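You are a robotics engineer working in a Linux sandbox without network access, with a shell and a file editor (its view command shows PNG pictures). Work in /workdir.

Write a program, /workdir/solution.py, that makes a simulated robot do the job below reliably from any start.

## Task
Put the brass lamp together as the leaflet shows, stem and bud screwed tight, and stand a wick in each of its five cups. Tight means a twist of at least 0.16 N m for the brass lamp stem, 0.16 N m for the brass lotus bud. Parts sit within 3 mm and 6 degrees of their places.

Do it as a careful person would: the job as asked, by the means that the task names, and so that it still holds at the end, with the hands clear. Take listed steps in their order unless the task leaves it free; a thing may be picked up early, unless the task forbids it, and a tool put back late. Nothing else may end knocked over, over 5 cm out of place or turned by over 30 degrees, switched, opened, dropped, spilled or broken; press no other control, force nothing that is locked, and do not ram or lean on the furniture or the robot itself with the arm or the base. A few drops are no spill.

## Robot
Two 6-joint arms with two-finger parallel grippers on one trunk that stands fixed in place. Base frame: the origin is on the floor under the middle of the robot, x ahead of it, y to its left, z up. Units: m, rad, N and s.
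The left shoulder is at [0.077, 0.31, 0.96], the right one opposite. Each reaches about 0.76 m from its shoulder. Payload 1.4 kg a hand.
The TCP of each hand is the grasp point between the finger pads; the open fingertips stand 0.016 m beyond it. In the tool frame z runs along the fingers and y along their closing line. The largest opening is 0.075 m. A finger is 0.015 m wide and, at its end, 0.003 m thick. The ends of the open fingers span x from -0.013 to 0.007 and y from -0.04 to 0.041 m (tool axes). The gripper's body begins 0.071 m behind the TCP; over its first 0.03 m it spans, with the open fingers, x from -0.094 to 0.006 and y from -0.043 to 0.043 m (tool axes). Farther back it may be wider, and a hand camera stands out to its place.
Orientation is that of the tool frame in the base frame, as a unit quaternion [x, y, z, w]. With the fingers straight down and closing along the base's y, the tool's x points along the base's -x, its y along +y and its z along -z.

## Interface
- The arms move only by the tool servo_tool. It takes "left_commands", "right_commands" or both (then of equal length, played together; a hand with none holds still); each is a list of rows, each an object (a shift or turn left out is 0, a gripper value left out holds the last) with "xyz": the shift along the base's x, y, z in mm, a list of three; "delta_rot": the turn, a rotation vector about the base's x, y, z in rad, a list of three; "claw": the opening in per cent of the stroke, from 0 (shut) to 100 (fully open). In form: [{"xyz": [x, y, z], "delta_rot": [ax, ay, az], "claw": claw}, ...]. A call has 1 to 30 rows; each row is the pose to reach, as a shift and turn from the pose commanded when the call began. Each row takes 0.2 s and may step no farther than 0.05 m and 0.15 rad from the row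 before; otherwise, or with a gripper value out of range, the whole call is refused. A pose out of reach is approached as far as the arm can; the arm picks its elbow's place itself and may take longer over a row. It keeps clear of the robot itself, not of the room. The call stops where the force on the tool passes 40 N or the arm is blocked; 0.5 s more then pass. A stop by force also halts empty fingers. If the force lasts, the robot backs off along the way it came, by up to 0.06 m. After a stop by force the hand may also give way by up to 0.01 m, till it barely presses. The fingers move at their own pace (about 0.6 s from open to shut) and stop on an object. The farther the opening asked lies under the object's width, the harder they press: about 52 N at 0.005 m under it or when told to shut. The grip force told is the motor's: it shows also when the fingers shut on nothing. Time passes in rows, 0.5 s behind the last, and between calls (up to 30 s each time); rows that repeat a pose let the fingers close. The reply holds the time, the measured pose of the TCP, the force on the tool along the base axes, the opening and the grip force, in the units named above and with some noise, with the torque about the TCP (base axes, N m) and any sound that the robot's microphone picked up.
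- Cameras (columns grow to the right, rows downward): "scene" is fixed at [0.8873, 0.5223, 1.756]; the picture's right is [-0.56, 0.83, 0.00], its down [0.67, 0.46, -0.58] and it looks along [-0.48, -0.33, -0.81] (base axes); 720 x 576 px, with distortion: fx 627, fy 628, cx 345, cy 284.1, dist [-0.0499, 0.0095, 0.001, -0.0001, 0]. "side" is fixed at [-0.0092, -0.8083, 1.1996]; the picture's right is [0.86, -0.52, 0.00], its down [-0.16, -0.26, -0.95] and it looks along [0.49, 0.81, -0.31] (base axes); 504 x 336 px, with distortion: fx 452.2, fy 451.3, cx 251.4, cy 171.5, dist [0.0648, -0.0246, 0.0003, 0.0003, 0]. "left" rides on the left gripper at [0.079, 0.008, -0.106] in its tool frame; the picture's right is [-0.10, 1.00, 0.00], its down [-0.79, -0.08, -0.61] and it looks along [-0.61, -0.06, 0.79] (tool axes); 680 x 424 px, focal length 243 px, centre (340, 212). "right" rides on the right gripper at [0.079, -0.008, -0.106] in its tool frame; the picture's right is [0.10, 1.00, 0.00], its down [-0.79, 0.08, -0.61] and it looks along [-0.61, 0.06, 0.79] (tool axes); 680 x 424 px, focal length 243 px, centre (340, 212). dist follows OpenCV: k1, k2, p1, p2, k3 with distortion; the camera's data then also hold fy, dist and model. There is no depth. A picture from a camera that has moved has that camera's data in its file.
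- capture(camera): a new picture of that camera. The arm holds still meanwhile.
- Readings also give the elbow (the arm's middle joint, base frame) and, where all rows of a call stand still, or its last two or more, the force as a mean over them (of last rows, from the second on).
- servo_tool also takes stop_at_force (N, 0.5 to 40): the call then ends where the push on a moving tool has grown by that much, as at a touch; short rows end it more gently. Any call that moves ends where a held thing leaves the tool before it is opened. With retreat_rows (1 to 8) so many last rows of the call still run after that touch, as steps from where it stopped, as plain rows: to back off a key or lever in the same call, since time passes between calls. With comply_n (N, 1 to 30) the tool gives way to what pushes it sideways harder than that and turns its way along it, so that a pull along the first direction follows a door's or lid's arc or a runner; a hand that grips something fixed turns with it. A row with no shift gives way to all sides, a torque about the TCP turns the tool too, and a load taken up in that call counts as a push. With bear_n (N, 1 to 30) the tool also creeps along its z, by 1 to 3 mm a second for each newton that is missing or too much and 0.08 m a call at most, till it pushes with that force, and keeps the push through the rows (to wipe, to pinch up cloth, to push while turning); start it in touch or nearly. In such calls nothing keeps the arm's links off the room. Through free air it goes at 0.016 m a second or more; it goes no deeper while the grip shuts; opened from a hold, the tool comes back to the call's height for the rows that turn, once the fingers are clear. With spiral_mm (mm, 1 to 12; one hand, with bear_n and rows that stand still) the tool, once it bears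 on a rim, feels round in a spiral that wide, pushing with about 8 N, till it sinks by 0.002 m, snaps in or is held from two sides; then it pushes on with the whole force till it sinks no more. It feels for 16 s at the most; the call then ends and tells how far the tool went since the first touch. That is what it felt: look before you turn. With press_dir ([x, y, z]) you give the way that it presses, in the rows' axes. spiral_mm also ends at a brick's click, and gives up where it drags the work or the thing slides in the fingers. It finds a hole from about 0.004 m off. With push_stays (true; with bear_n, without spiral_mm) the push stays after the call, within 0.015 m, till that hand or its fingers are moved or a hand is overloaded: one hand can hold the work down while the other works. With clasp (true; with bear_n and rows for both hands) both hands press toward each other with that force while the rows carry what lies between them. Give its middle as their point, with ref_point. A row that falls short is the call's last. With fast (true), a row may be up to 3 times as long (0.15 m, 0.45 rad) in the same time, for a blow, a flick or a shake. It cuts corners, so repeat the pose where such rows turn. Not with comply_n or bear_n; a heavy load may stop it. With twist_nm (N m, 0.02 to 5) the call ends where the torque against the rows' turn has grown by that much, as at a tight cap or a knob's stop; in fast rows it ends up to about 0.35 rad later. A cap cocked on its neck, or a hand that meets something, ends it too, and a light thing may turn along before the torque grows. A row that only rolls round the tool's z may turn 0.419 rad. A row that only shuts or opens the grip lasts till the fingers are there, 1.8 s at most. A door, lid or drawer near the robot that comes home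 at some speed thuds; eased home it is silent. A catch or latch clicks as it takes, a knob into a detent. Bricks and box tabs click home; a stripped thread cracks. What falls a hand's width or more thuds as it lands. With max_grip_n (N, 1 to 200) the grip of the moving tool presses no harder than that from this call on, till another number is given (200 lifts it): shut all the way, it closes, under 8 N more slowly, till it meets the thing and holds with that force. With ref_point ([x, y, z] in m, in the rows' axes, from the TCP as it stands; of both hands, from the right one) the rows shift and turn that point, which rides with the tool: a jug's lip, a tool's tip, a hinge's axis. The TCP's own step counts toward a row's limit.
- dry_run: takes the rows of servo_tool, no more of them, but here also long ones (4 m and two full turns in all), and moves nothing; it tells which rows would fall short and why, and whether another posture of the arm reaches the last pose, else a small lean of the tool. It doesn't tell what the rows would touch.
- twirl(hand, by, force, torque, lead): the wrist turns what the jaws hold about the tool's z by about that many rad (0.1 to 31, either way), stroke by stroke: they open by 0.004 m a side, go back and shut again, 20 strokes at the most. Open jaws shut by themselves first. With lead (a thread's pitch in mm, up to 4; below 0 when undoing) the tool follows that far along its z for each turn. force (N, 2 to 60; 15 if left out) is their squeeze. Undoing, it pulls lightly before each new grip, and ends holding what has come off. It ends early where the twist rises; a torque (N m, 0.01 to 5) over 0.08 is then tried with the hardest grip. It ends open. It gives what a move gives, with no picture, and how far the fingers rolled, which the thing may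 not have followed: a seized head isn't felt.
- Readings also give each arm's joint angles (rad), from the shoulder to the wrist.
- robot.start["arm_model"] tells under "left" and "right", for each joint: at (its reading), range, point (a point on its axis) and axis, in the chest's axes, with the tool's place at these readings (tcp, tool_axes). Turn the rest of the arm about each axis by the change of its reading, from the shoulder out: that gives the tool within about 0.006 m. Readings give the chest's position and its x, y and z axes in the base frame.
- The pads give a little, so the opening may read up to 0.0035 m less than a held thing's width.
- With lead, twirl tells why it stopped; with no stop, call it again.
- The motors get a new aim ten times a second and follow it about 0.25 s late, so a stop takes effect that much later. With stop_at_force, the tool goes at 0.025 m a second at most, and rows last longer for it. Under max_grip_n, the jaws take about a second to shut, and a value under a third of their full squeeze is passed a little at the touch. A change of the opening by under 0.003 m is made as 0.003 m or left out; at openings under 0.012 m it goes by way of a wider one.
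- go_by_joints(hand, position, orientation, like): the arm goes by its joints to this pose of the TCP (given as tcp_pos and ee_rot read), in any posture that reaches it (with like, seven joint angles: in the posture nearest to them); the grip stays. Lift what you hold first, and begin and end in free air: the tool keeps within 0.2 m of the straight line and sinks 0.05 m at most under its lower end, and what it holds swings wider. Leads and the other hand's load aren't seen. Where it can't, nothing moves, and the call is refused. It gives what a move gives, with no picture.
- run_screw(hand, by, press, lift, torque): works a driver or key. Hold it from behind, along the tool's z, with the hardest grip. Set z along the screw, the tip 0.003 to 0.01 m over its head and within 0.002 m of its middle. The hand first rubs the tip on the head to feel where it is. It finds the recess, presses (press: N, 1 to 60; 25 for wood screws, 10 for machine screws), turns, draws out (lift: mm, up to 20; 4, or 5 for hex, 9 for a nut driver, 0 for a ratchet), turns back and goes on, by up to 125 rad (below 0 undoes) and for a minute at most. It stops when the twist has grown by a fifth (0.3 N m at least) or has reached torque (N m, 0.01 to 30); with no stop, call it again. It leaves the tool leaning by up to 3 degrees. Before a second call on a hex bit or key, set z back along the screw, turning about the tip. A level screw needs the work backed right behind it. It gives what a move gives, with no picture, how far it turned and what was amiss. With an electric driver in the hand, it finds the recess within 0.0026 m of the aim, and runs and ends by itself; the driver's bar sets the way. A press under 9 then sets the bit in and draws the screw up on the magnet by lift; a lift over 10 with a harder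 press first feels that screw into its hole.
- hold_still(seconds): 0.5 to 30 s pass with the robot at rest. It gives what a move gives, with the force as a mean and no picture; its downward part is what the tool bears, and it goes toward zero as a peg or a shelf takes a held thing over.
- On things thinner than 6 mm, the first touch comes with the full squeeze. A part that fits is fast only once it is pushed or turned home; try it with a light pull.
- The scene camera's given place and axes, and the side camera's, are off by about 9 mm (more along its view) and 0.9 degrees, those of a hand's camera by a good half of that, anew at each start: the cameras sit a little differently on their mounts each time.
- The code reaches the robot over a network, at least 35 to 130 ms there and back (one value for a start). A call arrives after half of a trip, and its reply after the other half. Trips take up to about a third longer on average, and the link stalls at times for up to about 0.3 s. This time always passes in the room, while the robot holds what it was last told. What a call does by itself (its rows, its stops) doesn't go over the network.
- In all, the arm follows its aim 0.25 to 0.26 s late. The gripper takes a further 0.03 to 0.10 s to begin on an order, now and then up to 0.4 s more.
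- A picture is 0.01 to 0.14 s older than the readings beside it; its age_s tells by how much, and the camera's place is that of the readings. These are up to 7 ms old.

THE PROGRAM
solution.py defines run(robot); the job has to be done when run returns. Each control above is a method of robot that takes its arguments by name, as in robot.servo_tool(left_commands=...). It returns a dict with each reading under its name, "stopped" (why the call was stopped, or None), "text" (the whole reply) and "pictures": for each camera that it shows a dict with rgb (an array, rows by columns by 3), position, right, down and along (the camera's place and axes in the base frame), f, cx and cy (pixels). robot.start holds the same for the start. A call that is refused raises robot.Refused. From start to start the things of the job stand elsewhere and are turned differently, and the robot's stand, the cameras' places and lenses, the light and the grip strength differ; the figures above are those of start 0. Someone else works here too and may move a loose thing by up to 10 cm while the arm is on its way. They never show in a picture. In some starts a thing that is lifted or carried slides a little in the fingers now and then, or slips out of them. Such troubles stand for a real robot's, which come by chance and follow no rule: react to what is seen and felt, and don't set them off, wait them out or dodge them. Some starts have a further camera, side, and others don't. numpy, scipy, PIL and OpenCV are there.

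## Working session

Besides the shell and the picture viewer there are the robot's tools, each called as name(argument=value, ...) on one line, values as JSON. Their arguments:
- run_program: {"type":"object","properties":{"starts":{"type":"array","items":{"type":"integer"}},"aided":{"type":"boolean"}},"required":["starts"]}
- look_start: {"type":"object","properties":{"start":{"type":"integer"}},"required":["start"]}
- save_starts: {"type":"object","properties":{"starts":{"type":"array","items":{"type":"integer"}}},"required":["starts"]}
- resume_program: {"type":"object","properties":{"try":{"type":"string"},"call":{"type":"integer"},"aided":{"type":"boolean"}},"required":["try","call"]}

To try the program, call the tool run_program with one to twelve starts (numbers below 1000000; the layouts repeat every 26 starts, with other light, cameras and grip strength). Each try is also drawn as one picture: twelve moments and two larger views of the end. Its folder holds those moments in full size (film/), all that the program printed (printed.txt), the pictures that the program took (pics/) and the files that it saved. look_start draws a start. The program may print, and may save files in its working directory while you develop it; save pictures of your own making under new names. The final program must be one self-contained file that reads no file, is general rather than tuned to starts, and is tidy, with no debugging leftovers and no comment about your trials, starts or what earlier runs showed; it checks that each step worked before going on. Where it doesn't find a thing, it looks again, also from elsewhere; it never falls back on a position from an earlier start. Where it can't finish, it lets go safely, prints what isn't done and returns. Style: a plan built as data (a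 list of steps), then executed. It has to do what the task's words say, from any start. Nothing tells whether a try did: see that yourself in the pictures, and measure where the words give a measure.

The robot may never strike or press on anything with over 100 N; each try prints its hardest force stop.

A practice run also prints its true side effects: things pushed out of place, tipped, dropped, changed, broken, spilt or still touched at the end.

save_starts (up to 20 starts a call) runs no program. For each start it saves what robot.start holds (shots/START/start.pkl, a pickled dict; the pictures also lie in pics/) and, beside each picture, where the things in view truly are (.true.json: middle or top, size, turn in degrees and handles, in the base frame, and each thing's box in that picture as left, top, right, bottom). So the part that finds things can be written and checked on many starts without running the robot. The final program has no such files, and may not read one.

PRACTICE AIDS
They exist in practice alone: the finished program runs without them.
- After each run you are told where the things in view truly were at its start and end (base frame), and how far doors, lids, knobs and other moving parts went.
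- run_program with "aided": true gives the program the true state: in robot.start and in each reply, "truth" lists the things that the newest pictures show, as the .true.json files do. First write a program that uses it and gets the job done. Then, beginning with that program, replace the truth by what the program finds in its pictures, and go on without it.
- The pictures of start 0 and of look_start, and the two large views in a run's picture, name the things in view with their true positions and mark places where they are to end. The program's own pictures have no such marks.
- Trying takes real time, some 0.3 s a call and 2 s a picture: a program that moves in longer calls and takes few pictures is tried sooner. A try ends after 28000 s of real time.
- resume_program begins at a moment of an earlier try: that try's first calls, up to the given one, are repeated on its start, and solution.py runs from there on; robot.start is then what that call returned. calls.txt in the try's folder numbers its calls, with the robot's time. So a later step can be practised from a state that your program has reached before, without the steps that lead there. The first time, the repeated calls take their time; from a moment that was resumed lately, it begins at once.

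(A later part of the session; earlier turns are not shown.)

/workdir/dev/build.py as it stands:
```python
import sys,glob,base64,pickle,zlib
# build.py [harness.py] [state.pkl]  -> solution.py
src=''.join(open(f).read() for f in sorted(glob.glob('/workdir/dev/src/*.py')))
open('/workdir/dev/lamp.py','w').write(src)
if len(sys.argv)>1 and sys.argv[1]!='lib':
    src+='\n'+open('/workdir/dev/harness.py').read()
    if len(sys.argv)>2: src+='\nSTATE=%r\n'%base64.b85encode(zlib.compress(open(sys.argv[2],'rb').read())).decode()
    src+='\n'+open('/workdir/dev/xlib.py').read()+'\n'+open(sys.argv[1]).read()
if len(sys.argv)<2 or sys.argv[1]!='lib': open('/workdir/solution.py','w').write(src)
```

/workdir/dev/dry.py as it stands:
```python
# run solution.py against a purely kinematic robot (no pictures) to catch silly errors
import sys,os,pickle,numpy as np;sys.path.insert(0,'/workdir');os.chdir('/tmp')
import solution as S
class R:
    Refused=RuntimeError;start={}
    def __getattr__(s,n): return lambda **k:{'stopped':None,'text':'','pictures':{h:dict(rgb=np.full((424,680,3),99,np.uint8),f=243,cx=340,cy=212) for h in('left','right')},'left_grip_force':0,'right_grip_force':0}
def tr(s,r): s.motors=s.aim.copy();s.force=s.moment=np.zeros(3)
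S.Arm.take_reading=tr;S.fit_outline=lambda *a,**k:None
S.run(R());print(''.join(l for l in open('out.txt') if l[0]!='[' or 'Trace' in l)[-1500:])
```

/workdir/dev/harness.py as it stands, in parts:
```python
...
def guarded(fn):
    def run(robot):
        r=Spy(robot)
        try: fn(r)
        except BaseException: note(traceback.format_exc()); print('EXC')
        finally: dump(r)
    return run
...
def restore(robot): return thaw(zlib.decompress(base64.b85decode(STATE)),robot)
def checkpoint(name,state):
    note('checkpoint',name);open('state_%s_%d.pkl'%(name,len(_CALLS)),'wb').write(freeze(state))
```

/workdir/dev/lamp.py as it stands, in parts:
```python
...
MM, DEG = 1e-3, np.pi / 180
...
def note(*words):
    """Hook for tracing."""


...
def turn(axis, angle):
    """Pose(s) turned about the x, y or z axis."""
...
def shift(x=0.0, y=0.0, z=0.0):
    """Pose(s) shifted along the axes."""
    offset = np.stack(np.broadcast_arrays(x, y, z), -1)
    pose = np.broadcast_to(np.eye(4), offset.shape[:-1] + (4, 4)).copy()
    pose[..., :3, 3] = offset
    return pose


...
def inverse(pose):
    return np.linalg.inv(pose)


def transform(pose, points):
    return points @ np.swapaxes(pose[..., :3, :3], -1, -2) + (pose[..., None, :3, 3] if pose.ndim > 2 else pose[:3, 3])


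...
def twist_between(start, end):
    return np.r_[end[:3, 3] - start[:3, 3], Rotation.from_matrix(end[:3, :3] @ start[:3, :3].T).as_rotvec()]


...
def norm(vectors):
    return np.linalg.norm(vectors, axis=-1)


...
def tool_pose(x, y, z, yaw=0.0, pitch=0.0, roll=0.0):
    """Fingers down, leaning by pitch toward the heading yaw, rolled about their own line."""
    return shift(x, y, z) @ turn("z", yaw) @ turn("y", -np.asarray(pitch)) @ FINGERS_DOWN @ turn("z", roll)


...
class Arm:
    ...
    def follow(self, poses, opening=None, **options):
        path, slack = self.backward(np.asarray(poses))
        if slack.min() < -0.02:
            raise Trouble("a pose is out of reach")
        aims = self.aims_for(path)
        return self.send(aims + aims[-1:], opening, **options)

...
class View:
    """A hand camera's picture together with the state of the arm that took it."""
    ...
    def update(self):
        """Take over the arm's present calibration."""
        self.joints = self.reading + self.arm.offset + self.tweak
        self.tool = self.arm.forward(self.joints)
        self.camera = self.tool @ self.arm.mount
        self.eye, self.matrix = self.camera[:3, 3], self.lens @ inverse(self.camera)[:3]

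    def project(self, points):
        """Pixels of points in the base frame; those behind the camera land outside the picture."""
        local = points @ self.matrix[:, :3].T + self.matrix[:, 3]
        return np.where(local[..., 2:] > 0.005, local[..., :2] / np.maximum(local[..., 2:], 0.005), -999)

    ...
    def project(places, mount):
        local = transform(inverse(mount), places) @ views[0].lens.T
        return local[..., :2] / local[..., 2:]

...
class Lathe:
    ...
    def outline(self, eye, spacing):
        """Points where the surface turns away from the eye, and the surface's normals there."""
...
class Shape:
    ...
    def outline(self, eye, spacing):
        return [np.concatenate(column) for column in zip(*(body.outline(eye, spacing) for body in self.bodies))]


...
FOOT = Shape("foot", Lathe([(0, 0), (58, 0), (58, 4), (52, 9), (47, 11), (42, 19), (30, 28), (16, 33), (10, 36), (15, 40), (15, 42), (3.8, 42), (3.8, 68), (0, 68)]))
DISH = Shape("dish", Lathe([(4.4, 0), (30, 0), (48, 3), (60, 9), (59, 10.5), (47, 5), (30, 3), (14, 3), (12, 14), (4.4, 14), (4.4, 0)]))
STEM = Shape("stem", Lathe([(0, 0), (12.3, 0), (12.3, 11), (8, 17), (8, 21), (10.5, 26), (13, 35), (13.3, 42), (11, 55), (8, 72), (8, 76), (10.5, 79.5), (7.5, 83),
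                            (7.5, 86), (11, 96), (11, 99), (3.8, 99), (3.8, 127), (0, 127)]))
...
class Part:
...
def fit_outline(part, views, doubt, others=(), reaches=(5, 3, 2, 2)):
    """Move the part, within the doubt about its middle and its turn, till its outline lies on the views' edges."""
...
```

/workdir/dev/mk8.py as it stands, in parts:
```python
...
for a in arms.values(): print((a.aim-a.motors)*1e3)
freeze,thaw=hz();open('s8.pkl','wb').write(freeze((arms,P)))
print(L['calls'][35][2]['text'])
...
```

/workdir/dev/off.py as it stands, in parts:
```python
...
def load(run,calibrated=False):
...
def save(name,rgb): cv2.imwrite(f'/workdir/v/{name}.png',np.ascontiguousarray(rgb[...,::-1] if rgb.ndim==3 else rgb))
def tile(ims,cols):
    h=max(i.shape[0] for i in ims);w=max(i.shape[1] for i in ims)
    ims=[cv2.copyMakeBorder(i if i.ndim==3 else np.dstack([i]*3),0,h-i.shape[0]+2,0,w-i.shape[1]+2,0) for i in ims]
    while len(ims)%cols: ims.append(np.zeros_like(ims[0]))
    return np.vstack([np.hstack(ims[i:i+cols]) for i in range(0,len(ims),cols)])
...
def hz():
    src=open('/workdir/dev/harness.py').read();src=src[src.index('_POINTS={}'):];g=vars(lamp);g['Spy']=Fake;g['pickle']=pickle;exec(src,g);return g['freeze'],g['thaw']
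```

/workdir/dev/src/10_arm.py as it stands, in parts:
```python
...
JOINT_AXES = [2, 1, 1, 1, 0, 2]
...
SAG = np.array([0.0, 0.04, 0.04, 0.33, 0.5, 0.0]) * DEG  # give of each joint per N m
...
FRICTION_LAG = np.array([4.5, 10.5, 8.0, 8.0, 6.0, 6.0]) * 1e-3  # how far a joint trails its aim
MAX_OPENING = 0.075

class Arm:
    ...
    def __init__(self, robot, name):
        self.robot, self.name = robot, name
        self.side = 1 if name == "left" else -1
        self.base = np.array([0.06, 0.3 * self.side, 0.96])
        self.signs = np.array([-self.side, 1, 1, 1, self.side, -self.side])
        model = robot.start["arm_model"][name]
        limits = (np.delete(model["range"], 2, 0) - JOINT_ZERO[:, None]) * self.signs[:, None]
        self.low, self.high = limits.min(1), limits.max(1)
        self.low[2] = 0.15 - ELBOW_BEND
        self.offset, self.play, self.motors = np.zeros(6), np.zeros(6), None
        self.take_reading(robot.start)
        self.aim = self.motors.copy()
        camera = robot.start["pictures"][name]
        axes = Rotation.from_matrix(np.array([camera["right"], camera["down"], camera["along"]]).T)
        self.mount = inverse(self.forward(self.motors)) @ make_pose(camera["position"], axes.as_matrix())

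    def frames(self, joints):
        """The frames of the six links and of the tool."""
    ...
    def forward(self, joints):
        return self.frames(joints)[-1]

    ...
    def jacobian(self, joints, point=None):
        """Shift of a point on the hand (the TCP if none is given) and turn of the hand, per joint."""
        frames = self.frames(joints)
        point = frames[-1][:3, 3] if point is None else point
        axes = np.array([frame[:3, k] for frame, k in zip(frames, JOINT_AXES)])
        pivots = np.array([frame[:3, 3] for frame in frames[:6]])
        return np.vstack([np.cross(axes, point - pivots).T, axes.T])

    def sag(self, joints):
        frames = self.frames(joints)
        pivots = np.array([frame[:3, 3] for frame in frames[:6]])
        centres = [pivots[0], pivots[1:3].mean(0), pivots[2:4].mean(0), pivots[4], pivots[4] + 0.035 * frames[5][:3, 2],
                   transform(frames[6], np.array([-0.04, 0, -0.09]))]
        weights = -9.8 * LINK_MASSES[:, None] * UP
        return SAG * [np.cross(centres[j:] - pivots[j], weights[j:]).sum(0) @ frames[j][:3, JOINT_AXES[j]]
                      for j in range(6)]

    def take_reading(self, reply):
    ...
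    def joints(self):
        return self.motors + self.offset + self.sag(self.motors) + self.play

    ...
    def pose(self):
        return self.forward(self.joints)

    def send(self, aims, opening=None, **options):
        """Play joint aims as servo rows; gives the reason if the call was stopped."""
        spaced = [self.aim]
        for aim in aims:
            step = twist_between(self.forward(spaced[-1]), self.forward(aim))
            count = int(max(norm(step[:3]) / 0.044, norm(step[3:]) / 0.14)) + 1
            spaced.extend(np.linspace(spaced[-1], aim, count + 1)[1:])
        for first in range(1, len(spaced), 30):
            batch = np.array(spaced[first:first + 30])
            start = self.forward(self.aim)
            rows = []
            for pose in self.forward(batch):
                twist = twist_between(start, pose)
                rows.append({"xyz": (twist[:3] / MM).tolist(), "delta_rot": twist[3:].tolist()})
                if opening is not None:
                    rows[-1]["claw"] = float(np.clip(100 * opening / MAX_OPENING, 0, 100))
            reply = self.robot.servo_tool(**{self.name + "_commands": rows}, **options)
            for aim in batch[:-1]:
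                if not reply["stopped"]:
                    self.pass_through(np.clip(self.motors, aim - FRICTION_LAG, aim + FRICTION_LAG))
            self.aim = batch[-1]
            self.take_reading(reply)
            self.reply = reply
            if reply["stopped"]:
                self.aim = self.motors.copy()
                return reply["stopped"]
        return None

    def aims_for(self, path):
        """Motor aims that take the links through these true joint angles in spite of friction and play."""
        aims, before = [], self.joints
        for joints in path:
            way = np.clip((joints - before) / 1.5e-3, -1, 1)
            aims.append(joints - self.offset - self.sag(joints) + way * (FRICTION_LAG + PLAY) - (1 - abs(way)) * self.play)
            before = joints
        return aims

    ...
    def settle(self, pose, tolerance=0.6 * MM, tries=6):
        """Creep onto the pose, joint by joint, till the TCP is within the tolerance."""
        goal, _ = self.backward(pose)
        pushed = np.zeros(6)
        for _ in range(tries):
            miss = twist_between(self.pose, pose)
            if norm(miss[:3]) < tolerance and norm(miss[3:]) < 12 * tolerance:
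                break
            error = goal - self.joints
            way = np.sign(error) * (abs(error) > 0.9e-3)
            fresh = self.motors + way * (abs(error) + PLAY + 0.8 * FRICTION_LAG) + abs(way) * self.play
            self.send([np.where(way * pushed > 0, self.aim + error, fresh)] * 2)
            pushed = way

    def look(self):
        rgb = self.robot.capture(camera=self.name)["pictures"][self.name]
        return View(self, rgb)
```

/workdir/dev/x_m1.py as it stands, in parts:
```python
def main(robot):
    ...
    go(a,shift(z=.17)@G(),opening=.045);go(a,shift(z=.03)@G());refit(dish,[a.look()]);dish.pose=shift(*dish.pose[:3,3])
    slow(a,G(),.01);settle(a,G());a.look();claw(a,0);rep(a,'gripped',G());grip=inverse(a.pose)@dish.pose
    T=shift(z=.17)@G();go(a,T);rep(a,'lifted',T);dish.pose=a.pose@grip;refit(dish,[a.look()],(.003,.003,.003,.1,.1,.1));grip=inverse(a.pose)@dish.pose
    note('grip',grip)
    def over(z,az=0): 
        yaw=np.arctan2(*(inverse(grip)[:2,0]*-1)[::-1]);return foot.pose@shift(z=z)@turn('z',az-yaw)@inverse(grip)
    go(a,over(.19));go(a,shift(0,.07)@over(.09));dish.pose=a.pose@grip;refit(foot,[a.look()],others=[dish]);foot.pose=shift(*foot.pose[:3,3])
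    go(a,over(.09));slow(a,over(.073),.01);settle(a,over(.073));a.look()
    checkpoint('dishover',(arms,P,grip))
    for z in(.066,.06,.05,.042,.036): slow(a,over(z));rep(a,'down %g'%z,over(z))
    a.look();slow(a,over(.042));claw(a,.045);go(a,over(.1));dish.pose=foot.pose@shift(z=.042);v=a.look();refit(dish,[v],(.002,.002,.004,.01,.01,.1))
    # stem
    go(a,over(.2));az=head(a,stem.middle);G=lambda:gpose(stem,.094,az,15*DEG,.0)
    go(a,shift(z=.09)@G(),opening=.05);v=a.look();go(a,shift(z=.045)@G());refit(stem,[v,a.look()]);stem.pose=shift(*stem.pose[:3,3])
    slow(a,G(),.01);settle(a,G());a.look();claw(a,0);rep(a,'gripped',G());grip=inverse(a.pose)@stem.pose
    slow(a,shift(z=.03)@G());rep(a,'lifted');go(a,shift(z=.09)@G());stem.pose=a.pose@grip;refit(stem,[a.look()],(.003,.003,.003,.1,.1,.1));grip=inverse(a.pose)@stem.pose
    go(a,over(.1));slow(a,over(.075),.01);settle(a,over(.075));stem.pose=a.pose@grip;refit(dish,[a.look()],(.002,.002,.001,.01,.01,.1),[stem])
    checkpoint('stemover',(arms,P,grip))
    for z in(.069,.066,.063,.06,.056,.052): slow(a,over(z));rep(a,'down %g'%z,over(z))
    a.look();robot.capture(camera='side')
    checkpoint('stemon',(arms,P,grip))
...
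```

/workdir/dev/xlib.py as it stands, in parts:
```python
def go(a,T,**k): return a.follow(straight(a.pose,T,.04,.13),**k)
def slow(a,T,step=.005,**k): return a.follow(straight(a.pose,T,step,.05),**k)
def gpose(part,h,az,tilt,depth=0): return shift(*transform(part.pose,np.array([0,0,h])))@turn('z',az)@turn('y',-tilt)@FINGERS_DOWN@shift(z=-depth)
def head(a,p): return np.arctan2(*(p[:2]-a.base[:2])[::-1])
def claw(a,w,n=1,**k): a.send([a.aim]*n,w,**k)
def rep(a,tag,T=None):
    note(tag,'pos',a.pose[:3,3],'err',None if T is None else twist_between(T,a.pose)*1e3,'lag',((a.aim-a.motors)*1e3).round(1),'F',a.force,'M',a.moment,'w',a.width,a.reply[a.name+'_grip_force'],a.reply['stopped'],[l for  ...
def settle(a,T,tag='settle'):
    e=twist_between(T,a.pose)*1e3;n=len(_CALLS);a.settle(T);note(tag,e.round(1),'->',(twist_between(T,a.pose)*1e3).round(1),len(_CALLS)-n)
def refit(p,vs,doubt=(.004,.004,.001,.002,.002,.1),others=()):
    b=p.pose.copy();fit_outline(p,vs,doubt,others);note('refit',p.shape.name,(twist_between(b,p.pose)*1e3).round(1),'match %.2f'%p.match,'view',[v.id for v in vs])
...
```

View /workdir/runs/010_start8/film.png

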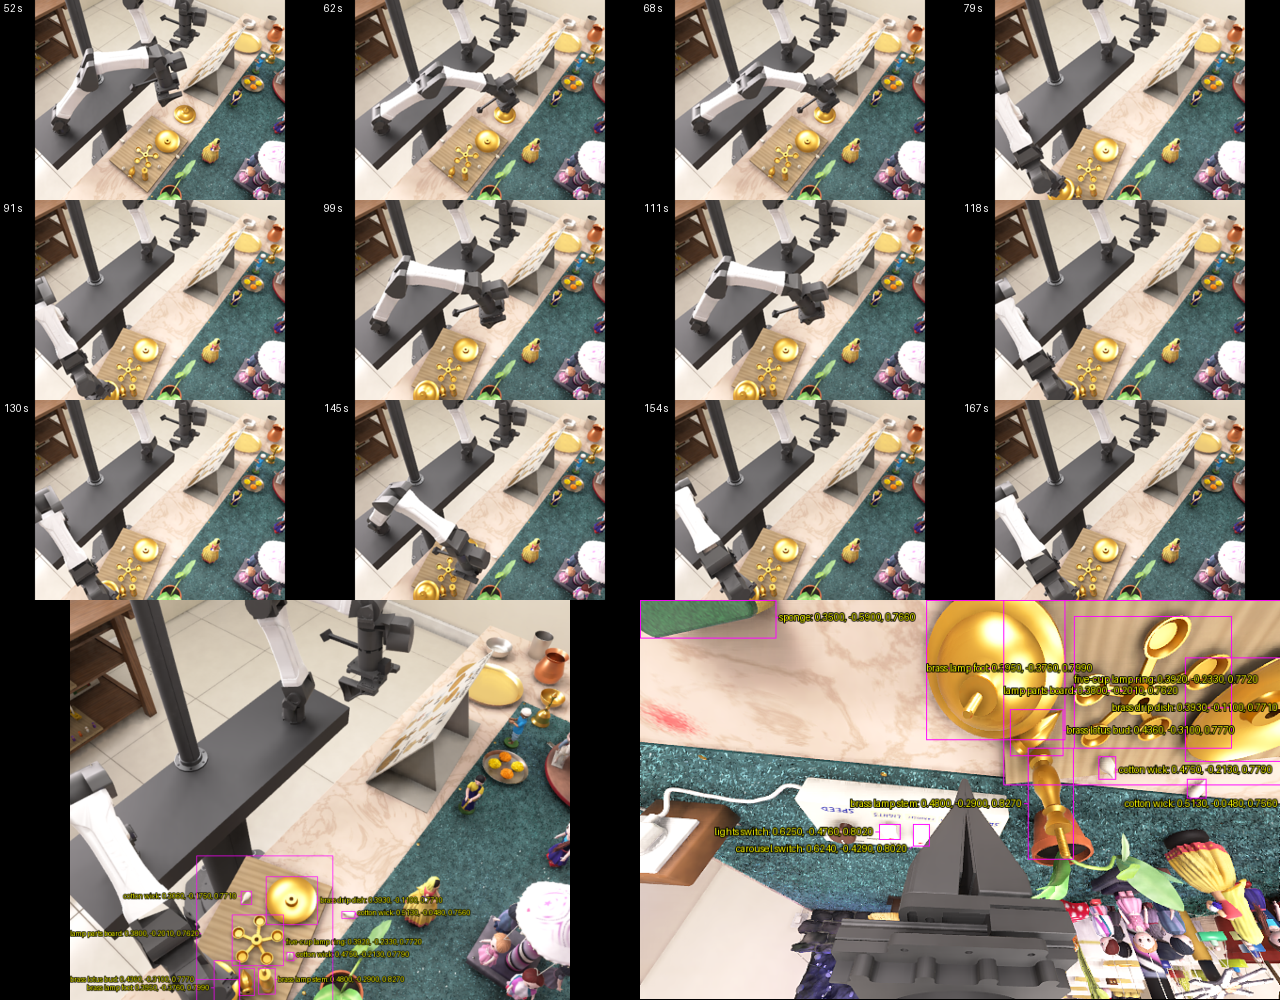

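```bash
cd /workdir/dev
python3 - <<'E'
s=open('src/10_arm.py').read()
s=s.replace("MAX_OPENING = 0.075","STIFFNESS = np.array([80.0, 80.0, 80.0, 10.0, 10.0, 10.0])  # N m / rad\nMAX_OPENING = 0.075")
s=s.replace("        self.take_reading(robot.start)\n","        self.burden, self.burden_point = np.zeros(6), np.zeros(3)  # the wrench on the hand, and where in the tool frame\n        self.take_reading(robot.start)\n")
s=s.replace("""        return SAG * [np.cross(centres[j:] - pivots[j], weights[j:]).sum(0) @ frames[j][:3, JOINT_AXES[j]]
                      for j in range(6)]
""","""        return SAG * (self.strain(joints) + [np.cross(centres[j:] - pivots[j], weights[j:]).sum(0) @ frames[j][:3, JOINT_AXES[j]]
                                             for j in range(6)])

    def strain(self, joints):
        \"\"\"The torques that the burden puts on the joints.\"\"\"
        return self.burden @ self.jacobian(joints, transform(self.forward(joints), self.burden_point))
""")
s=s.replace("aims.append(joints - self.offset - self.sag(joints) + way","aims.append(joints - self.offset - self.sag(joints) - self.strain(joints) / STIFFNESS + way")
s=s.replace("fresh = self.motors + way","fresh = self.motors - self.strain(goal) / STIFFNESS + way")
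s=s.replace("np.clip(self.motors, aim - FRICTION_LAG, aim + FRICTION_LAG))","np.clip(self.motors, aim + give - FRICTION_LAG, aim + give + FRICTION_LAG))").replace("                if not reply[\"stopped\"]:\n","                give = self.strain(aim) / STIFFNESS\n                if not reply[\"stopped\"]:\n")
open('src/10_arm.py','w').write(s)
s=open('xlib.py').read()
s=s.replace("((a.aim-a.motors)*1e3).round(1)","((a.aim-a.motors+a.strain(a.joints)/STIFFNESS)*1e3).round(1)").replace("('left_','right_','chest','time')","('left','right','chest','time','stops so')")
s+='''
def bear(a,w,n=3,torque=0):
    b=a.strain(a.joints);a.burden=np.array([0,0,-w,0,0,torque]);a.send(np.linspace(a.aim,a.aim-(a.strain(a.joints)-b)/STIFFNESS,n+1)[1:])
def weigh(a):
    base=a.aim.copy();ms=[]
    for s in(1,-1):
        a.send([base+s*2*FRICTION_LAG]*2+[base]*2);ms.append(a.motors.copy())
    lag=base-np.mean(ms,0);col=a.jacobian(a.joints,transform(a.pose,a.burden_point))[2]/STIFFNESS
    w=(col/FRICTION_LAG)@(lag/FRICTION_LAG)/norm(col/FRICTION_LAG)**2
    note('weigh',w.round(2),'per joint',(lag/col)[1:4].round(2),'rest',((lag-w*col)*1e3).round(1),'band',((ms[0]-ms[1])*500).round(1));a.burden[2]=-w;return w
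def tool_over(grip,base,z,az):
    d=inverse(grip)[:2,2] if norm(inverse(grip)[:2,2])>.1 else -inverse(grip)[:2,0]
    return base@shift(z=z)@turn('z',az-np.arctan2(d[1],d[0]))@inverse(grip)
'''
open('xlib.py','w').write(s)
E
cat > x_m2.py <<'E'
def main(robot):
    arms,P=restore(robot);r,l=arms['right'],arms['left'];g=lambda s:[p for p in P if p.shape is s][0]
    foot,dish,stem=g(FOOT),g(DISH),g(STEM)
    for p in(foot,dish,stem): p.pose=shift(*p.pose[:3,3])
    go(r,tool_pose(.3,-.3,1.,0,.3));a=l
    az=head(a,dish.middle);G=lambda:gpose(dish,.009,az,25*DEG,.010)
    go(a,shift(z=.17)@G(),opening=.045);go(a,shift(z=.03)@G());refit(dish,[a.look()]);dish.pose=shift(*dish.pose[:3,3])
    slow(a,G(),.01);settle(a,G());a.look();claw(a,0);rep(a,'gripped',G());grip=inverse(a.pose)@dish.pose;a.burden_point=grip[:3,3]
    bear(a,2.5);T=shift(z=.09)@G();go(a,T);rep(a,'lifted',T);w=weigh(a);go(a,T);dish.pose=a.pose@grip;refit(dish,[a.look()],(.003,.003,.003,.1,.1,.1));grip=inverse(a.pose)@dish.pose
    az=head(a,foot.middle);over=lambda z:tool_over(grip,foot.pose,z,az)
    go(a,shift(.0,-.09)@over(.1));dish.pose=a.pose@grip;v=a.look();go(a,shift(.08,-.03)@over(.1));dish.pose=a.pose@grip;refit(foot,[a.look()],others=[dish]);foot.pose=shift(*foot.pose[:3,3])
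    go(a,over(.09));slow(a,over(.072),.01);settle(a,over(.072));a.look()
    checkpoint('dishover',(arms,P,grip))
    for z in(.066,.06,.05,.042): slow(a,over(z));rep(a,'down %g'%z,over(z))
    bear(a,-1);rep(a,'set',over(.042));a.look();bear(a,0);claw(a,.045);go(a,over(.1));dish.pose=foot.pose@shift(z=.042);v=a.look();refit(dish,[v],(.002,.002,.004,.01,.01,.1))
    go(a,tool_pose(.30,.25,.93,-.5,.9));a.look()
    # stem
    a=r;az=head(a,stem.middle);G=lambda:gpose(stem,.094,az,45*DEG,.0)
    go(a,shift(-.03,0,.09)@G(),opening=.05);v=a.look();go(a,shift(-.03,0,.03)@G());refit(stem,[v,a.look()]);stem.pose=shift(*stem.pose[:3,3])
    slow(a,G(),.01);settle(a,G());a.look();claw(a,0);rep(a,'gripped',G());grip=inverse(a.pose)@stem.pose;a.burden_point=transform(grip,stem.shape.middle)
    bear(a,2.5);slow(a,shift(z=.03)@G());rep(a,'lifted');go(a,shift(z=.085)@G());w=weigh(a);stem.pose=a.pose@grip;refit(stem,[a.look()],(.003,.003,.003,.1,.1,.1));grip=inverse(a.pose)@stem.pose
    az=head(a,foot.middle);go(a,over(.1));slow(a,over(.073),.01);settle(a,over(.073));stem.pose=a.pose@grip;refit(dish,[a.look()],(.002,.002,.001,.01,.01,.1),[stem]);l.look()
    checkpoint('stemover',(arms,P,grip))
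    for z in(.069,.066,.063,.06,.056): slow(a,over(z));rep(a,'down %g'%z,over(z))
    bear(a,0);rep(a,'set',over(.056));a.look();l.look()
    checkpoint('stemon',(arms,P,grip))
run=guarded(main)
E
python3 build.py lib; sed -i 's/^freeze,thaw=hz()/for a in arms.values(): a.burden=np.zeros(6);a.burden_point=np.zeros(3)\nfreeze,thaw=hz()/' mk8.py; OMP_NUM_THREADS=1 python3 mk8.py >/dev/null; python3 build.py x_m2.py s8.pkl && python3 dry.py
```

```text
/workdir/solution.py:774: RuntimeWarning: invalid value encountered in divide
  note('weigh',w.round(2),'per joint',(lag/col)[1:4].round(2),'rest',((lag-w*col)*1e3).round(1),'band',((ms[0]-ms[1])*500).round(1));a.burden[2]=-w;return w
```

resume_program(try="007_start8", call=36)

```text
start 8: the program ran to its end; ended at 133 s after 77 calls; force stops 0; side effects: lamp stem is still touched; picture: runs/011_start8/film.png
truly, at the start (base frame, m): brass lamp foot middle [0.419, 0.18, 0.784], turned 116.0 degrees; brass drip dish middle [0.445, -0.01, 0.771], turned -90.0 degrees; five-cup lamp ring middle [0.405, -0.13, 0.772], turned -90.0 degrees; cotton wick middle [0.374, -0.24, 0.779], turned -162.0 degrees; cotton wick middle [0.493, -0.134, 0.779], turned -36.0 degrees; cotton wick middle [0.344, -0.02, 0.779], turned -144.0 degrees; cotton wick middle [0.525, -0.041, 0.768], turned -89.0 degrees; cotton wick middle [0.265, -0.141, 0.756], turned 91.0 degrees; brass lamp stem middle [0.475, -0.21, 0.827], turned -90.0 degrees; brass lotus bud middle [0.413, -0.226, 0.777], turned 22.0 degrees; sponge middle [0.35, -0.59, 0.766]; lamp parts board middle [0.405, -0.095, 0.762], turned -90.0 degrees; yellow sari doll middle [0.642, 0.051, 0.841], turned 90.0 degrees; lights switch middle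 [0.625, -0.476, 0.802], turned to 24.0 degrees (shut 0.0, open 24.0); carousel switch middle [0.624, -0.429, 0.802], turned to -0.0 degrees (shut 0.0, open 24.0); speed dial middle [0.625, -0.543, 0.813], turned to 60.0 degrees (shut 0.0, open 120.0)
truly, at the end (base frame, m): brass lamp foot middle [0.419, 0.18, 0.784], turned 116.0 degrees; brass drip dish middle [0.418, 0.18, 0.799], turned -70.0 degrees; five-cup lamp ring middle [0.405, -0.13, 0.772], turned -90.0 degrees; cotton wick middle [0.374, -0.24, 0.779], turned -162.0 degrees; cotton wick middle [0.493, -0.134, 0.779], turned -36.0 degrees; cotton wick middle [0.344, -0.02, 0.779], turned -144.0 degrees; cotton wick middle [0.525, -0.041, 0.768], turned -89.0 degrees; cotton wick middle [0.265, -0.141, 0.756], turned 91.0 degrees; brass lamp stem middle [0.42, 0.187, 0.882], turned -48.0 degrees; brass lotus bud middle [0.413, -0.226, 0.777], turned 22.0 degrees; yellow sari doll middle [0.642, 0.051, 0.841], turned 90.0 degrees; clay dancer figurine middle [0.591, 0.387, 0.823], turned 2.0 degrees; lamp leaflet middle [0.396, 0.522, 0.883], turned -85.0 degrees; lamp parts board middle [0.405, -0.095, 0.762], turned -90.0 degrees; blue-frocked doll rider middle [0.806, 0.109, 0.868], turned to -0.0 degrees (shut -70.0, open 70.0); rose-frocked doll rider middle [0.806, 0.028, 0.868], turned to -0.0 degrees (shut -70.0, open 70.0)
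truly, parts that move: lights switch turns from 0 (shut) to 24 (open) degrees: 24 at the start, 24 to 24 on the way, 24 at the end; carousel switch turns from 0 (shut) to 24 (open) degrees: -0 at the start, -0 to -0 on the way, -0 at the end; speed dial turns from 0 (shut) to 120 (open) degrees: 60 at the start, 60 to 60 on the way, 60 at the end; rose-frocked doll rider turns from -70 (shut) to 70 (open) degrees: -0 at the start, -0 to -0 on the way, -0 at the end; canopy tassel turns from -60 (shut) to 60 (open) degrees: 0 at the start, 0 to 0 on the way, 0 at the end; blue-frocked doll rider turns from -70 (shut) to 70 (open) degrees: -0 at the start, -0 to -0 on the way, -0 at the end; umbrella switch turns from 0 (shut) to 24 (open) degrees: -0 at the start, -0 to -0 on the way, -0 at the end; swing switch turns from 0 (shut) to 24 (open) degrees: -0 at the start, -0 to -0 on the way, -0 at the end
solution.py:774: RuntimeWarning: divide by zero encountered in divide
  note('weigh',w.round(2),'per joint',(lag/col)[1:4].round(2),'rest',((lag-w*col)*1e3).round(1),'band',((ms[0]-ms[1])*500).round(1));a.burden[2]=-w;return w
```

```bash
cd /workdir && cat runs/011_start8/out.txt | cut -c1-230 | grep -v '^ *[~^]'
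```

```text
[4] refit dish [ -0.3   0.    0.4  -2.6   3.4 -18.3] match 0.87 view [0]
[11] settle [-0.3  0.5  1.   0.9 -1.7  1.9] -> [ 0.5 -1.2  0.8 -2.1 -1.  -1. ] 6
[13] gripped pos [ 0.4346 -0.0114  0.7833] err [ 0.4409 -1.1568  0.8001 -4.6206 -4.0271 -1.0362] lag [-0.5 -6.4  4.6 -0.5  0.2  0.1] F [ 0.5 -1.  -0.1] M [0.   0.01 0.01] w 0.025 58.4 None []
[15] lifted pos [ 0.4349 -0.0116  0.8731] err [ 0.7601 -1.343   0.6882 -4.703  -5.1944 -2.7993] lag [-0.7 -9.3 -8.8 16.7  2.9 -1.2] F [-0.9 -0.2 -3.2] M [-0.04  0.01  0.  ] w 0.025 57.9 None []
[17] weigh 2.05 per joint [2.58 2.13 1.82] rest [ 1.8 -3.1 -0.3  1.6 -2.5  3.2] band [2.3 8.9 6.2 4.7 0.3 4.6]
[19] refit dish [-0.8 -0.   0.5 -1.8 10.5 98.8] match 0.87 view [2]
[23] refit foot [-1.7 -0.9 -0.  -0.   0.  39.1] match 0.88 view [4]
[27] settle [ 0.9 -0.4  2.  -1.8 -3.2 -0.1] -> [-0.1 -0.1  0.2 -0.9 -0.5 -0.1] 2
[28] checkpoint dishover
[29] down 0.066 pos [0.4098 0.178  0.837 ] err [ 0.3105 -0.2333  1.0727 -0.929  -0.5849 -0.0583] lag [ -0.6  12.9  11.7 -12.1   2.    0.8] F [ 0.5  0.2 -0.7] M [0.03 0.07 0.02] w 0.025 57.9 None []
[30] down 0.06 pos [0.4098 0.1781 0.8309] err [ 0.3193 -0.1526  0.9442 -0.5798 -0.8824  0.1482] lag [  0.7  12.9  11.1 -11.    1.5   0.9] F [-0.9 -0.4 -1.7] M [-0.01  0.04 -0.04] w 0.025 57.7 None []
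[31] down 0.05 pos [0.4097 0.1781 0.821 ] err [ 0.1913 -0.1067  1.0865 -0.4918 -0.6471  0.1507] lag [ -0.7  13.6  10.9 -12.1   1.3   0.5] F [-0.1  0.  -0.2] M [0.02 0.06 0.01] w 0.025 58.2 None []
[32] down 0.042 pos [0.4095 0.1784 0.8125] err [-0.0668  0.2041  0.5542 -0.1279  0.4196  0.7439] lag [ -1.   12.8   9.7 -10.7   1.2   0.9] F [ 0.4 -0.5  0.2] M [0.02 0.03 0.04] w 0.025 57.6 None []
[33] set pos [0.4096 0.1785 0.8108] err [ 0.1208  0.2398 -1.113  -1.3166 -2.7998  1.0031] lag [-1.3  8.5  2.5 -0.8  1.1  0.9] F [-2.9 -0.1  1.7] M [0.   0.06 0.  ] w 0.025 58.3 None []
[38] refit dish [  0.4  -1.5  -1.4   2.1   0.2 -18.9] match 0.79 view [7]
[44] refit stem [ -2.4  -0.4  -0.2   3.7   0.9 -85.7] match 0.81 view [9, 10]
[51] settle [-1.9 -0.8 -1.3 -2.7  7.6  3.1] -> [-0.4  0.3 -0.2  0.7  1.7  0.4] 6
[53] gripped pos [ 0.4628 -0.2132  0.857 ] err [-0.4717  0.2687 -0.3228  0.4284  3.1692  0.3895] lag [ 0.1 -0.9 -7.   2.8  0.   0. ] F [-1.5  0.3  0.6] M [ 0.04 -0.13 -0.01] w 0.023 57.9 None []
[55] lifted pos [ 0.4603 -0.2139  0.8833] err None lag [ -0.6 -16.2 -12.2  -0.4  -1.1   0.7] F [ 0.5  0.  -4.6] M [ 0.02 -0.05  0.02] w 0.023 58.3 None []
[58] weigh 3.21 per joint [3.58 3.   3.21] rest [ 0.  -1.8  1.   0.  -0.7  0.4] band [0.5 7.9 7.1 2.6 3.7 3.6]
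[59] refit stem [   0.6    0.3   -0.7    0.4   13.5 -343. ] match 0.78 view [12]
[67] settle [-0.6 -0.2  3.4  1.8 -3.4 -0.6] -> [-0.1  0.8  0.1  1.7 -1.   1.1] 6
[68] refit dish [ -0.5  -0.    0.9   6.7   0.  -36.1] match 0.86 view [13]
[69] checkpoint stemover
[70] down 0.069 pos [0.4103 0.1765 0.9151] err [-0.1182  0.7491  0.1047  3.7805 -3.3023  1.6785] lag [-3.1 12.9  2.8  1.7 -1.6  1.7] F [ 0.6  0.9 -1. ] M [-0.09  0.02  0.  ] w 0.023 57.9 None []
[71] down 0.066 pos [0.4101 0.1763 0.9144] err [-0.2872  0.589   2.4042  2.9876 -1.8753  1.0144] lag [-4.4 14.4 11.4 -9.5 -1.5  2.8] F [-1.3 -0.9 -2.3] M [-0.03  0.    0.04] w 0.023 57.7 None []
[72] down 0.063 pos [0.4106 0.177  0.9124] err [ 0.2234  1.2839  3.451   8.3715 -5.8348  1.0147] lag [-2.7 16.7  7.5 -0.5 -0.9 -0.4] F [-0.2  1.9 -1.2] M [-0.06  0.06 -0.06] w 0.023 58.3 None []
[73] down 0.06 pos [0.4112 0.1777 0.9122] err [ 0.7525  2.004   6.271  12.5887 -8.9371  1.0157] lag [-2.6 19.1 12.4 -1.4 -0.9 -0.4] F [ 0.1  1.2 -0.2] M [-0.1   0.06 -0.03] w 0.023 58.1 None []
[74] down 0.056 pos [0.4126 0.1794 0.9113] err [  2.1439   3.6867   9.3346  21.5357 -16.1605   0.4739] lag [-3.9 20.8 15.2  6.6  0.3 -0.3] F [-2.1 -2.2  0.5] M [-0.12  0.1   0.02] w 0.023 57.7 None []
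[75] set pos [0.4132 0.1803 0.9127] err [  2.7442   4.5105  10.7752  26.5613 -19.7986   0.4444] lag [-2.8 20.8 13.2  7.6 -0.9 -0.3] F [1.5 0.6 4. ] M [-0.12  0.15 -0.01] w 0.023 58.0 None []
[77] checkpoint stemon
```

```bash
cd /workdir/dev && cat >> off.py <<'E'
def loadr(run,state):
    L=pickle.load(open(f'/workdir/runs/{run}/log.pkl','rb'));S=hz()[1](open(state,'rb').read(),None);arms=S[0];V=[]
    for i,d in enumerate(L['views']):
        a=arms[d['hand']];v=View(a,dict(d['pic'],rgb=cv2.imdecode(d['png'],1)));v.reading=d['reading'];v.width=d['width'];v.id=i;v.call=d['call'];v.update();V.append(v)
    return L,S,V
def crop(v,c,R,size=300):
    c=v.project(c);s=size/2/R
    return cv2.warpAffine(v.rgb,np.array([[s,0,size/2-s*c[0]],[0,s,size/2-s*c[1]]]),(size,size),flags=cv2.INTER_CUBIC)
E
python3 - <<'E'
from off import *
L,(arms,P,grip),V=loadr('011_start8','../runs/011_start8/state_stemon_77.pkl')
g=lambda s:[p for p in P if p.shape is s][0]
c=g(FOOT).pose[:3,3]+[0,0,.066]
save('a',np.vstack([tile([V[2].rgb,V[13].rgb],2),tile([crop(V[i],c,40,339) for i in(8,14,16,15)]+[V[0].rgb[:1,:1]]*0,4)[:,:1364]]))
print([ (v.id,v.arm.name,v.call) for v in V])
E
```

```text
[(0, 'left', 4), (1, 'left', 12), (2, 'left', 19), (3, 'left', 21), (4, 'left', 23), (5, 'left', 28), (6, 'left', 34), (7, 'left', 38), (8, 'left', 40), (9, 'right', 42), (10, 'right', 44), (11, 'right', 52), (12, 'right', 59), (13, 'right', 68), (14, 'left', 69), (15, 'right', 76), (16, 'left', 77)]
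```

View /workdir/v/a.png

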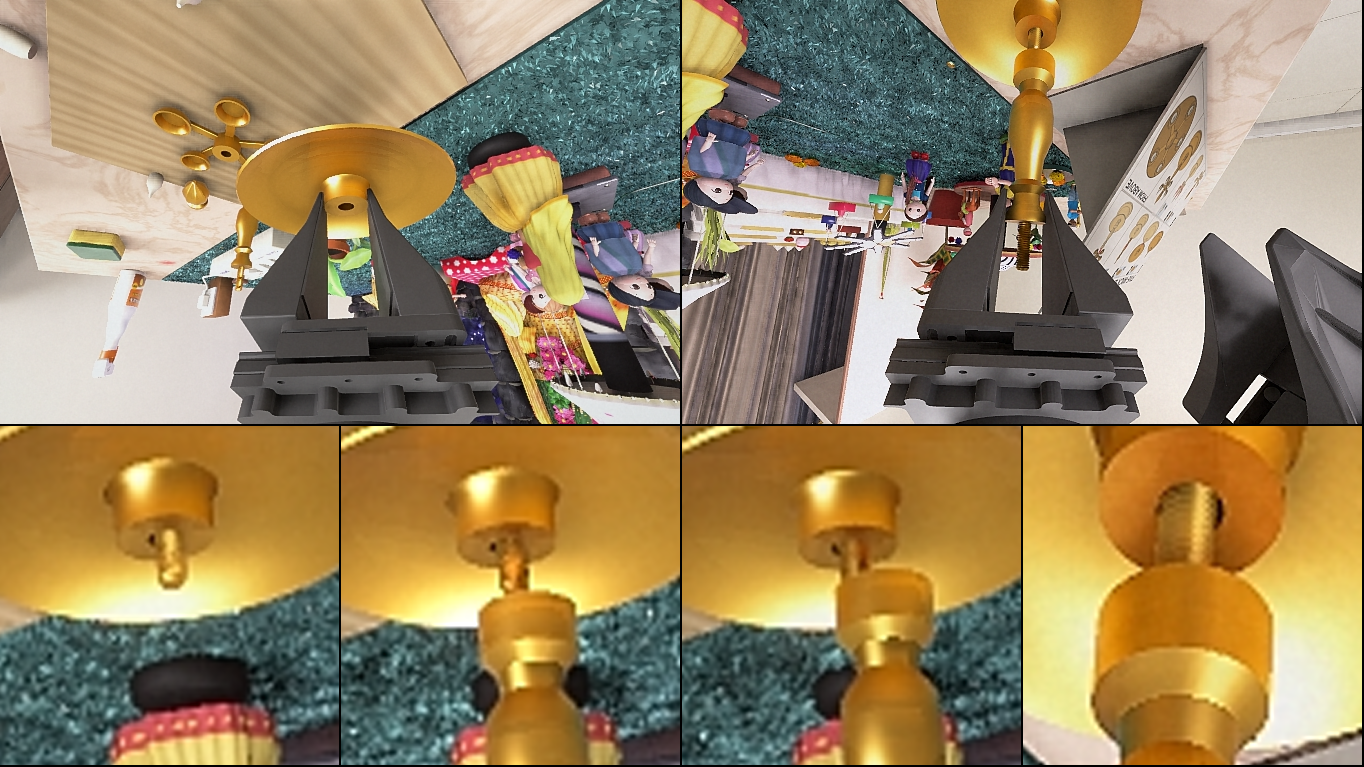

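```bash
cd /workdir/dev && cat >> off.py <<'E'
def axial(part,v,rmax,z0,z1,s=6,over=True):
    "picture resampled on the plane through the part's axis that faces the camera; profile drawn on the right half"
    e=transform(inverse(part.pose),v.eye);b=np.arctan2(e[1],e[0])+np.pi/2
    r,z=np.meshgrid(np.arange(-rmax,rmax,1/s),np.arange(z1,z0,-1/s))
    px=v.project(transform(part.pose,np.dstack([r*np.cos(b),r*np.sin(b),z]).reshape(-1,3)*MM)).reshape(r.shape+(2,))
    im=cv2.remap(v.rgb,px.astype(np.float32),None,cv2.INTER_CUBIC)
    pts=part.shape.outline(e,.5*MM)[0];n=np.array([e[0],e[1],0]);q=(e+(pts-e)*((e@n)/((e-pts)@n))[:,None])/MM
    for x,y in zip(q[:,0]*np.cos(b)+q[:,1]*np.sin(b),q[:,2]):
        if over: cv2.circle(im,(int((x+rmax)*s*16),int((z1-y)*s*16)),9,(0,0,255),-1,cv2.LINE_AA,4)
    for y in range(int(np.ceil(z0/10)*10),int(z1),10): cv2.putText(im,'-%d'%y,(0,int((z1-y)*s)+4),0,.35,(255,255,255))
    return im
E
python3 - <<'E'
from off import *
L,(arms,P,grip),V=loadr('011_start8','../runs/011_start8/state_stemon_77.pkl')
g=lambda s:[p for p in P if p.shape is s][0]
ims=[]
for i,j in((14,13),(13,13),(12,12),(16,15)):
    s=Part(STEM,V[j].tool@grip);fit_outline(s,[V[i]],[.004,.004,.004,.02,.02,.1],reaches=(5,3,2,2));print(s.match,twist_between(V[j].tool@grip,s.pose)*1e3);ims.append(axial(s,V[i],20,-8,135))
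s=Part(STEM,V[11].tool@grip)
for i in (10,9):
    fit_outline(s,[V[i]],[.004,.004,.001,.002,.002,.1]);ims.append(axial(s,V[i],20,-8,135))
save('a',tile(ims,6))
E
```

```text
0.5810998827078984 [-0.811  3.767 -1.065  9.474 -5.944 21.241]
0.7987742222189037 [   0.754    0.369   -1.005  -16.972    2.627 -242.17 ]
0.8530349683900845 [   1.01     0.275   -1.069   -6.467   10.355 -308.946]
0.5979024302428471 [ -3.255   1.932  -0.378 -10.948   3.212 -14.374]
```

View /workdir/v/a.png

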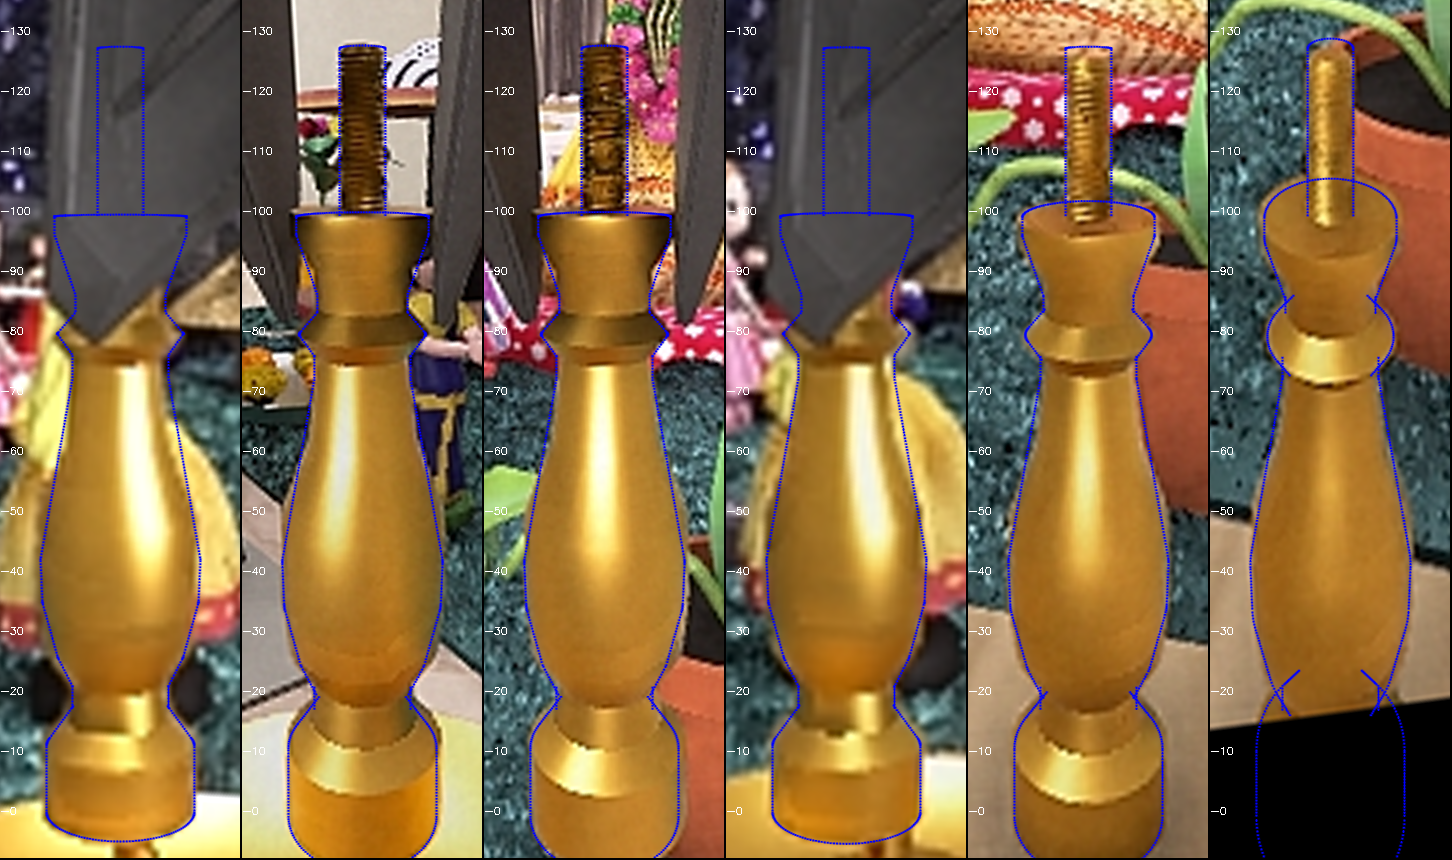

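```bash
cd /workdir/dev && cat >> xlib.py <<'E'
def about(c,ang): return shift(*c)@turn('z',ang)@shift(*-c)
def prep(a,tag,grip,base):
    p=inverse(base)@a.pose@grip
    note(tag,'xyz',(p[:3,3]*1e3).round(1),'tilt',(p[:2,2]*1e3).round(0),'yaw %.2f'%np.arctan2(p[1,0],p[0,0]),'lag',((a.aim-a.motors+a.strain(a.joints)/STIFFNESS)*1e3).round(0),'F',a.force,'M',a.moment,'w',a.width,[l for l in a.reply['text'].split('\n') if l and not l.startswith(('left','right','chest','time','stops so'))])
E
cat > x_m3.py <<'E'
def main(robot):
    arms,P,grip=restore(robot);r,l=arms['right'],arms['left'];g=lambda s:[p for p in P if p.shape is s][0];a=r
    foot,dish,stem=g(FOOT),g(DISH),g(STEM)
    az=head(a,foot.middle);base=shift(.0005,-.0035)@foot.pose;over=lambda z,d=0:tool_over(grip,base,z,az+d)
    go(a,over(.08));slow(a,over(.072));settle(a,over(.072));a.look();l.look();prep(a,'hover',grip,base)
    for z in(.068,.065,.062,.059,.056): slow(a,over(z));prep(a,'down %g'%z,grip,base)
    a.burden_point=grip[:3,3];a.burden[2]=1.;z=(inverse(base)@a.pose@grip)[2,3];a.follow([over(z)]*3);prep(a,'press',grip,base);a.look();l.look()
    for d in(.5,-.5):
        for k in range(1,4):
            z=(inverse(base)@a.pose@grip)[2,3];d0=0 if d>0 else .5
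            a.follow([over(z,d0+(d-d0)*(k-1+f)/3) for f in np.linspace(.25,1,4)]);prep(a,'turn',grip,base)
        a.look();l.look()
    checkpoint('turned',(arms,P,grip))
    bear(a,0);claw(a,.05);l.look();a.look()
    go(a,a.pose@shift(z=-.05));go(a,tool_pose(.3,-.2,1.,0,.3));l.look()
    checkpoint('free',(arms,P,grip))
run=guarded(main)
E
python3 build.py x_m3.py ../runs/011_start8/state_stemover_69.pkl && python3 dry.py; grep -n capture ../runs/011_start8/calls.txt | tail -5
```

```text
95:95 114.7 s capture
104:104 125.2 s capture
105:105 125.3 s capture
112:112 132.6 s capture
113:113 132.7 s capture
```

resume_program(try="011_start8", call=105)

```text
start 8: the program ran to its end; ended at 158 s after 35 calls; force stops 0; side effects: none; picture: runs/012_start8/film.png
truly, at the start (base frame, m): brass lamp foot middle [0.419, 0.18, 0.784], turned 116.0 degrees; brass drip dish middle [0.445, -0.01, 0.771], turned -90.0 degrees; five-cup lamp ring middle [0.405, -0.13, 0.772], turned -90.0 degrees; cotton wick middle [0.374, -0.24, 0.779], turned -162.0 degrees; cotton wick middle [0.493, -0.134, 0.779], turned -36.0 degrees; cotton wick middle [0.344, -0.02, 0.779], turned -144.0 degrees; cotton wick middle [0.525, -0.041, 0.768], turned -89.0 degrees; cotton wick middle [0.265, -0.141, 0.756], turned 91.0 degrees; brass lamp stem middle [0.475, -0.21, 0.827], turned -90.0 degrees; brass lotus bud middle [0.413, -0.226, 0.777], turned 22.0 degrees; sponge middle [0.35, -0.59, 0.766]; lamp parts board middle [0.405, -0.095, 0.762], turned -90.0 degrees; yellow sari doll middle [0.642, 0.051, 0.841], turned 90.0 degrees; lights switch middle [0.625, -0.476, 0.802], turned to 24.0 degrees (shut 0.0, open 24.0); carousel switch middle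 [0.624, -0.429, 0.802], turned to -0.0 degrees (shut 0.0, open 24.0); speed dial middle [0.625, -0.543, 0.813], turned to 60.0 degrees (shut 0.0, open 120.0)
truly, at the end (base frame, m): brass lamp foot middle [0.419, 0.178, 0.784], turned 123.0 degrees; brass drip dish middle [0.418, 0.178, 0.799], turned -65.0 degrees; five-cup lamp ring middle [0.405, -0.13, 0.772], turned -90.0 degrees; cotton wick middle [0.374, -0.24, 0.779], turned -162.0 degrees; cotton wick middle [0.493, -0.134, 0.779], turned -36.0 degrees; cotton wick middle [0.344, -0.02, 0.779], turned -144.0 degrees; cotton wick middle [0.525, -0.041, 0.768], turned -89.0 degrees; cotton wick middle [0.265, -0.141, 0.756], turned 91.0 degrees; brass lamp stem middle [0.419, 0.178, 0.873], turned -94.0 degrees; brass lotus bud middle [0.413, -0.226, 0.777], turned 22.0 degrees; lamp parts board middle [0.405, -0.095, 0.762], turned -90.0 degrees; lamp leaflet middle [0.396, 0.522, 0.883], turned -85.0 degrees; clay dancer figurine middle [0.591, 0.387, 0.823], turned 2.0 degrees; small potted plant middle [0.623, -0.164, 0.825], turned -90.0 degrees; swing switch middle [0.624, -0.335, 0.802], turned to -0.0 degrees (shut 0.0, open 24.0); yellow sari doll middle [0.642, 0.051, 0.841], turned 90.0 degrees
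truly, parts that move: lights switch turns from 0 (shut) to 24 (open) degrees: 24 at the start, 24 to 24 on the way, 24 at the end; carousel switch turns from 0 (shut) to 24 (open) degrees: -0 at the start, -0 to -0 on the way, -0 at the end; speed dial turns from 0 (shut) to 120 (open) degrees: 60 at the start, 60 to 60 on the way, 60 at the end; rose-frocked doll rider turns from -70 (shut) to 70 (open) degrees: -0 at the start, -0 to -0 on the way, -0 at the end; canopy tassel turns from -60 (shut) to 60 (open) degrees: 0 at the start, 0 to 0 on the way, 0 at the end; blue-frocked doll rider turns from -70 (shut) to 70 (open) degrees: -0 at the start, -0 to -0 on the way, -0 at the end; swing switch turns from 0 (shut) to 24 (open) degrees: -0 at the start, -0 to -0 on the way, -0 at the end
```

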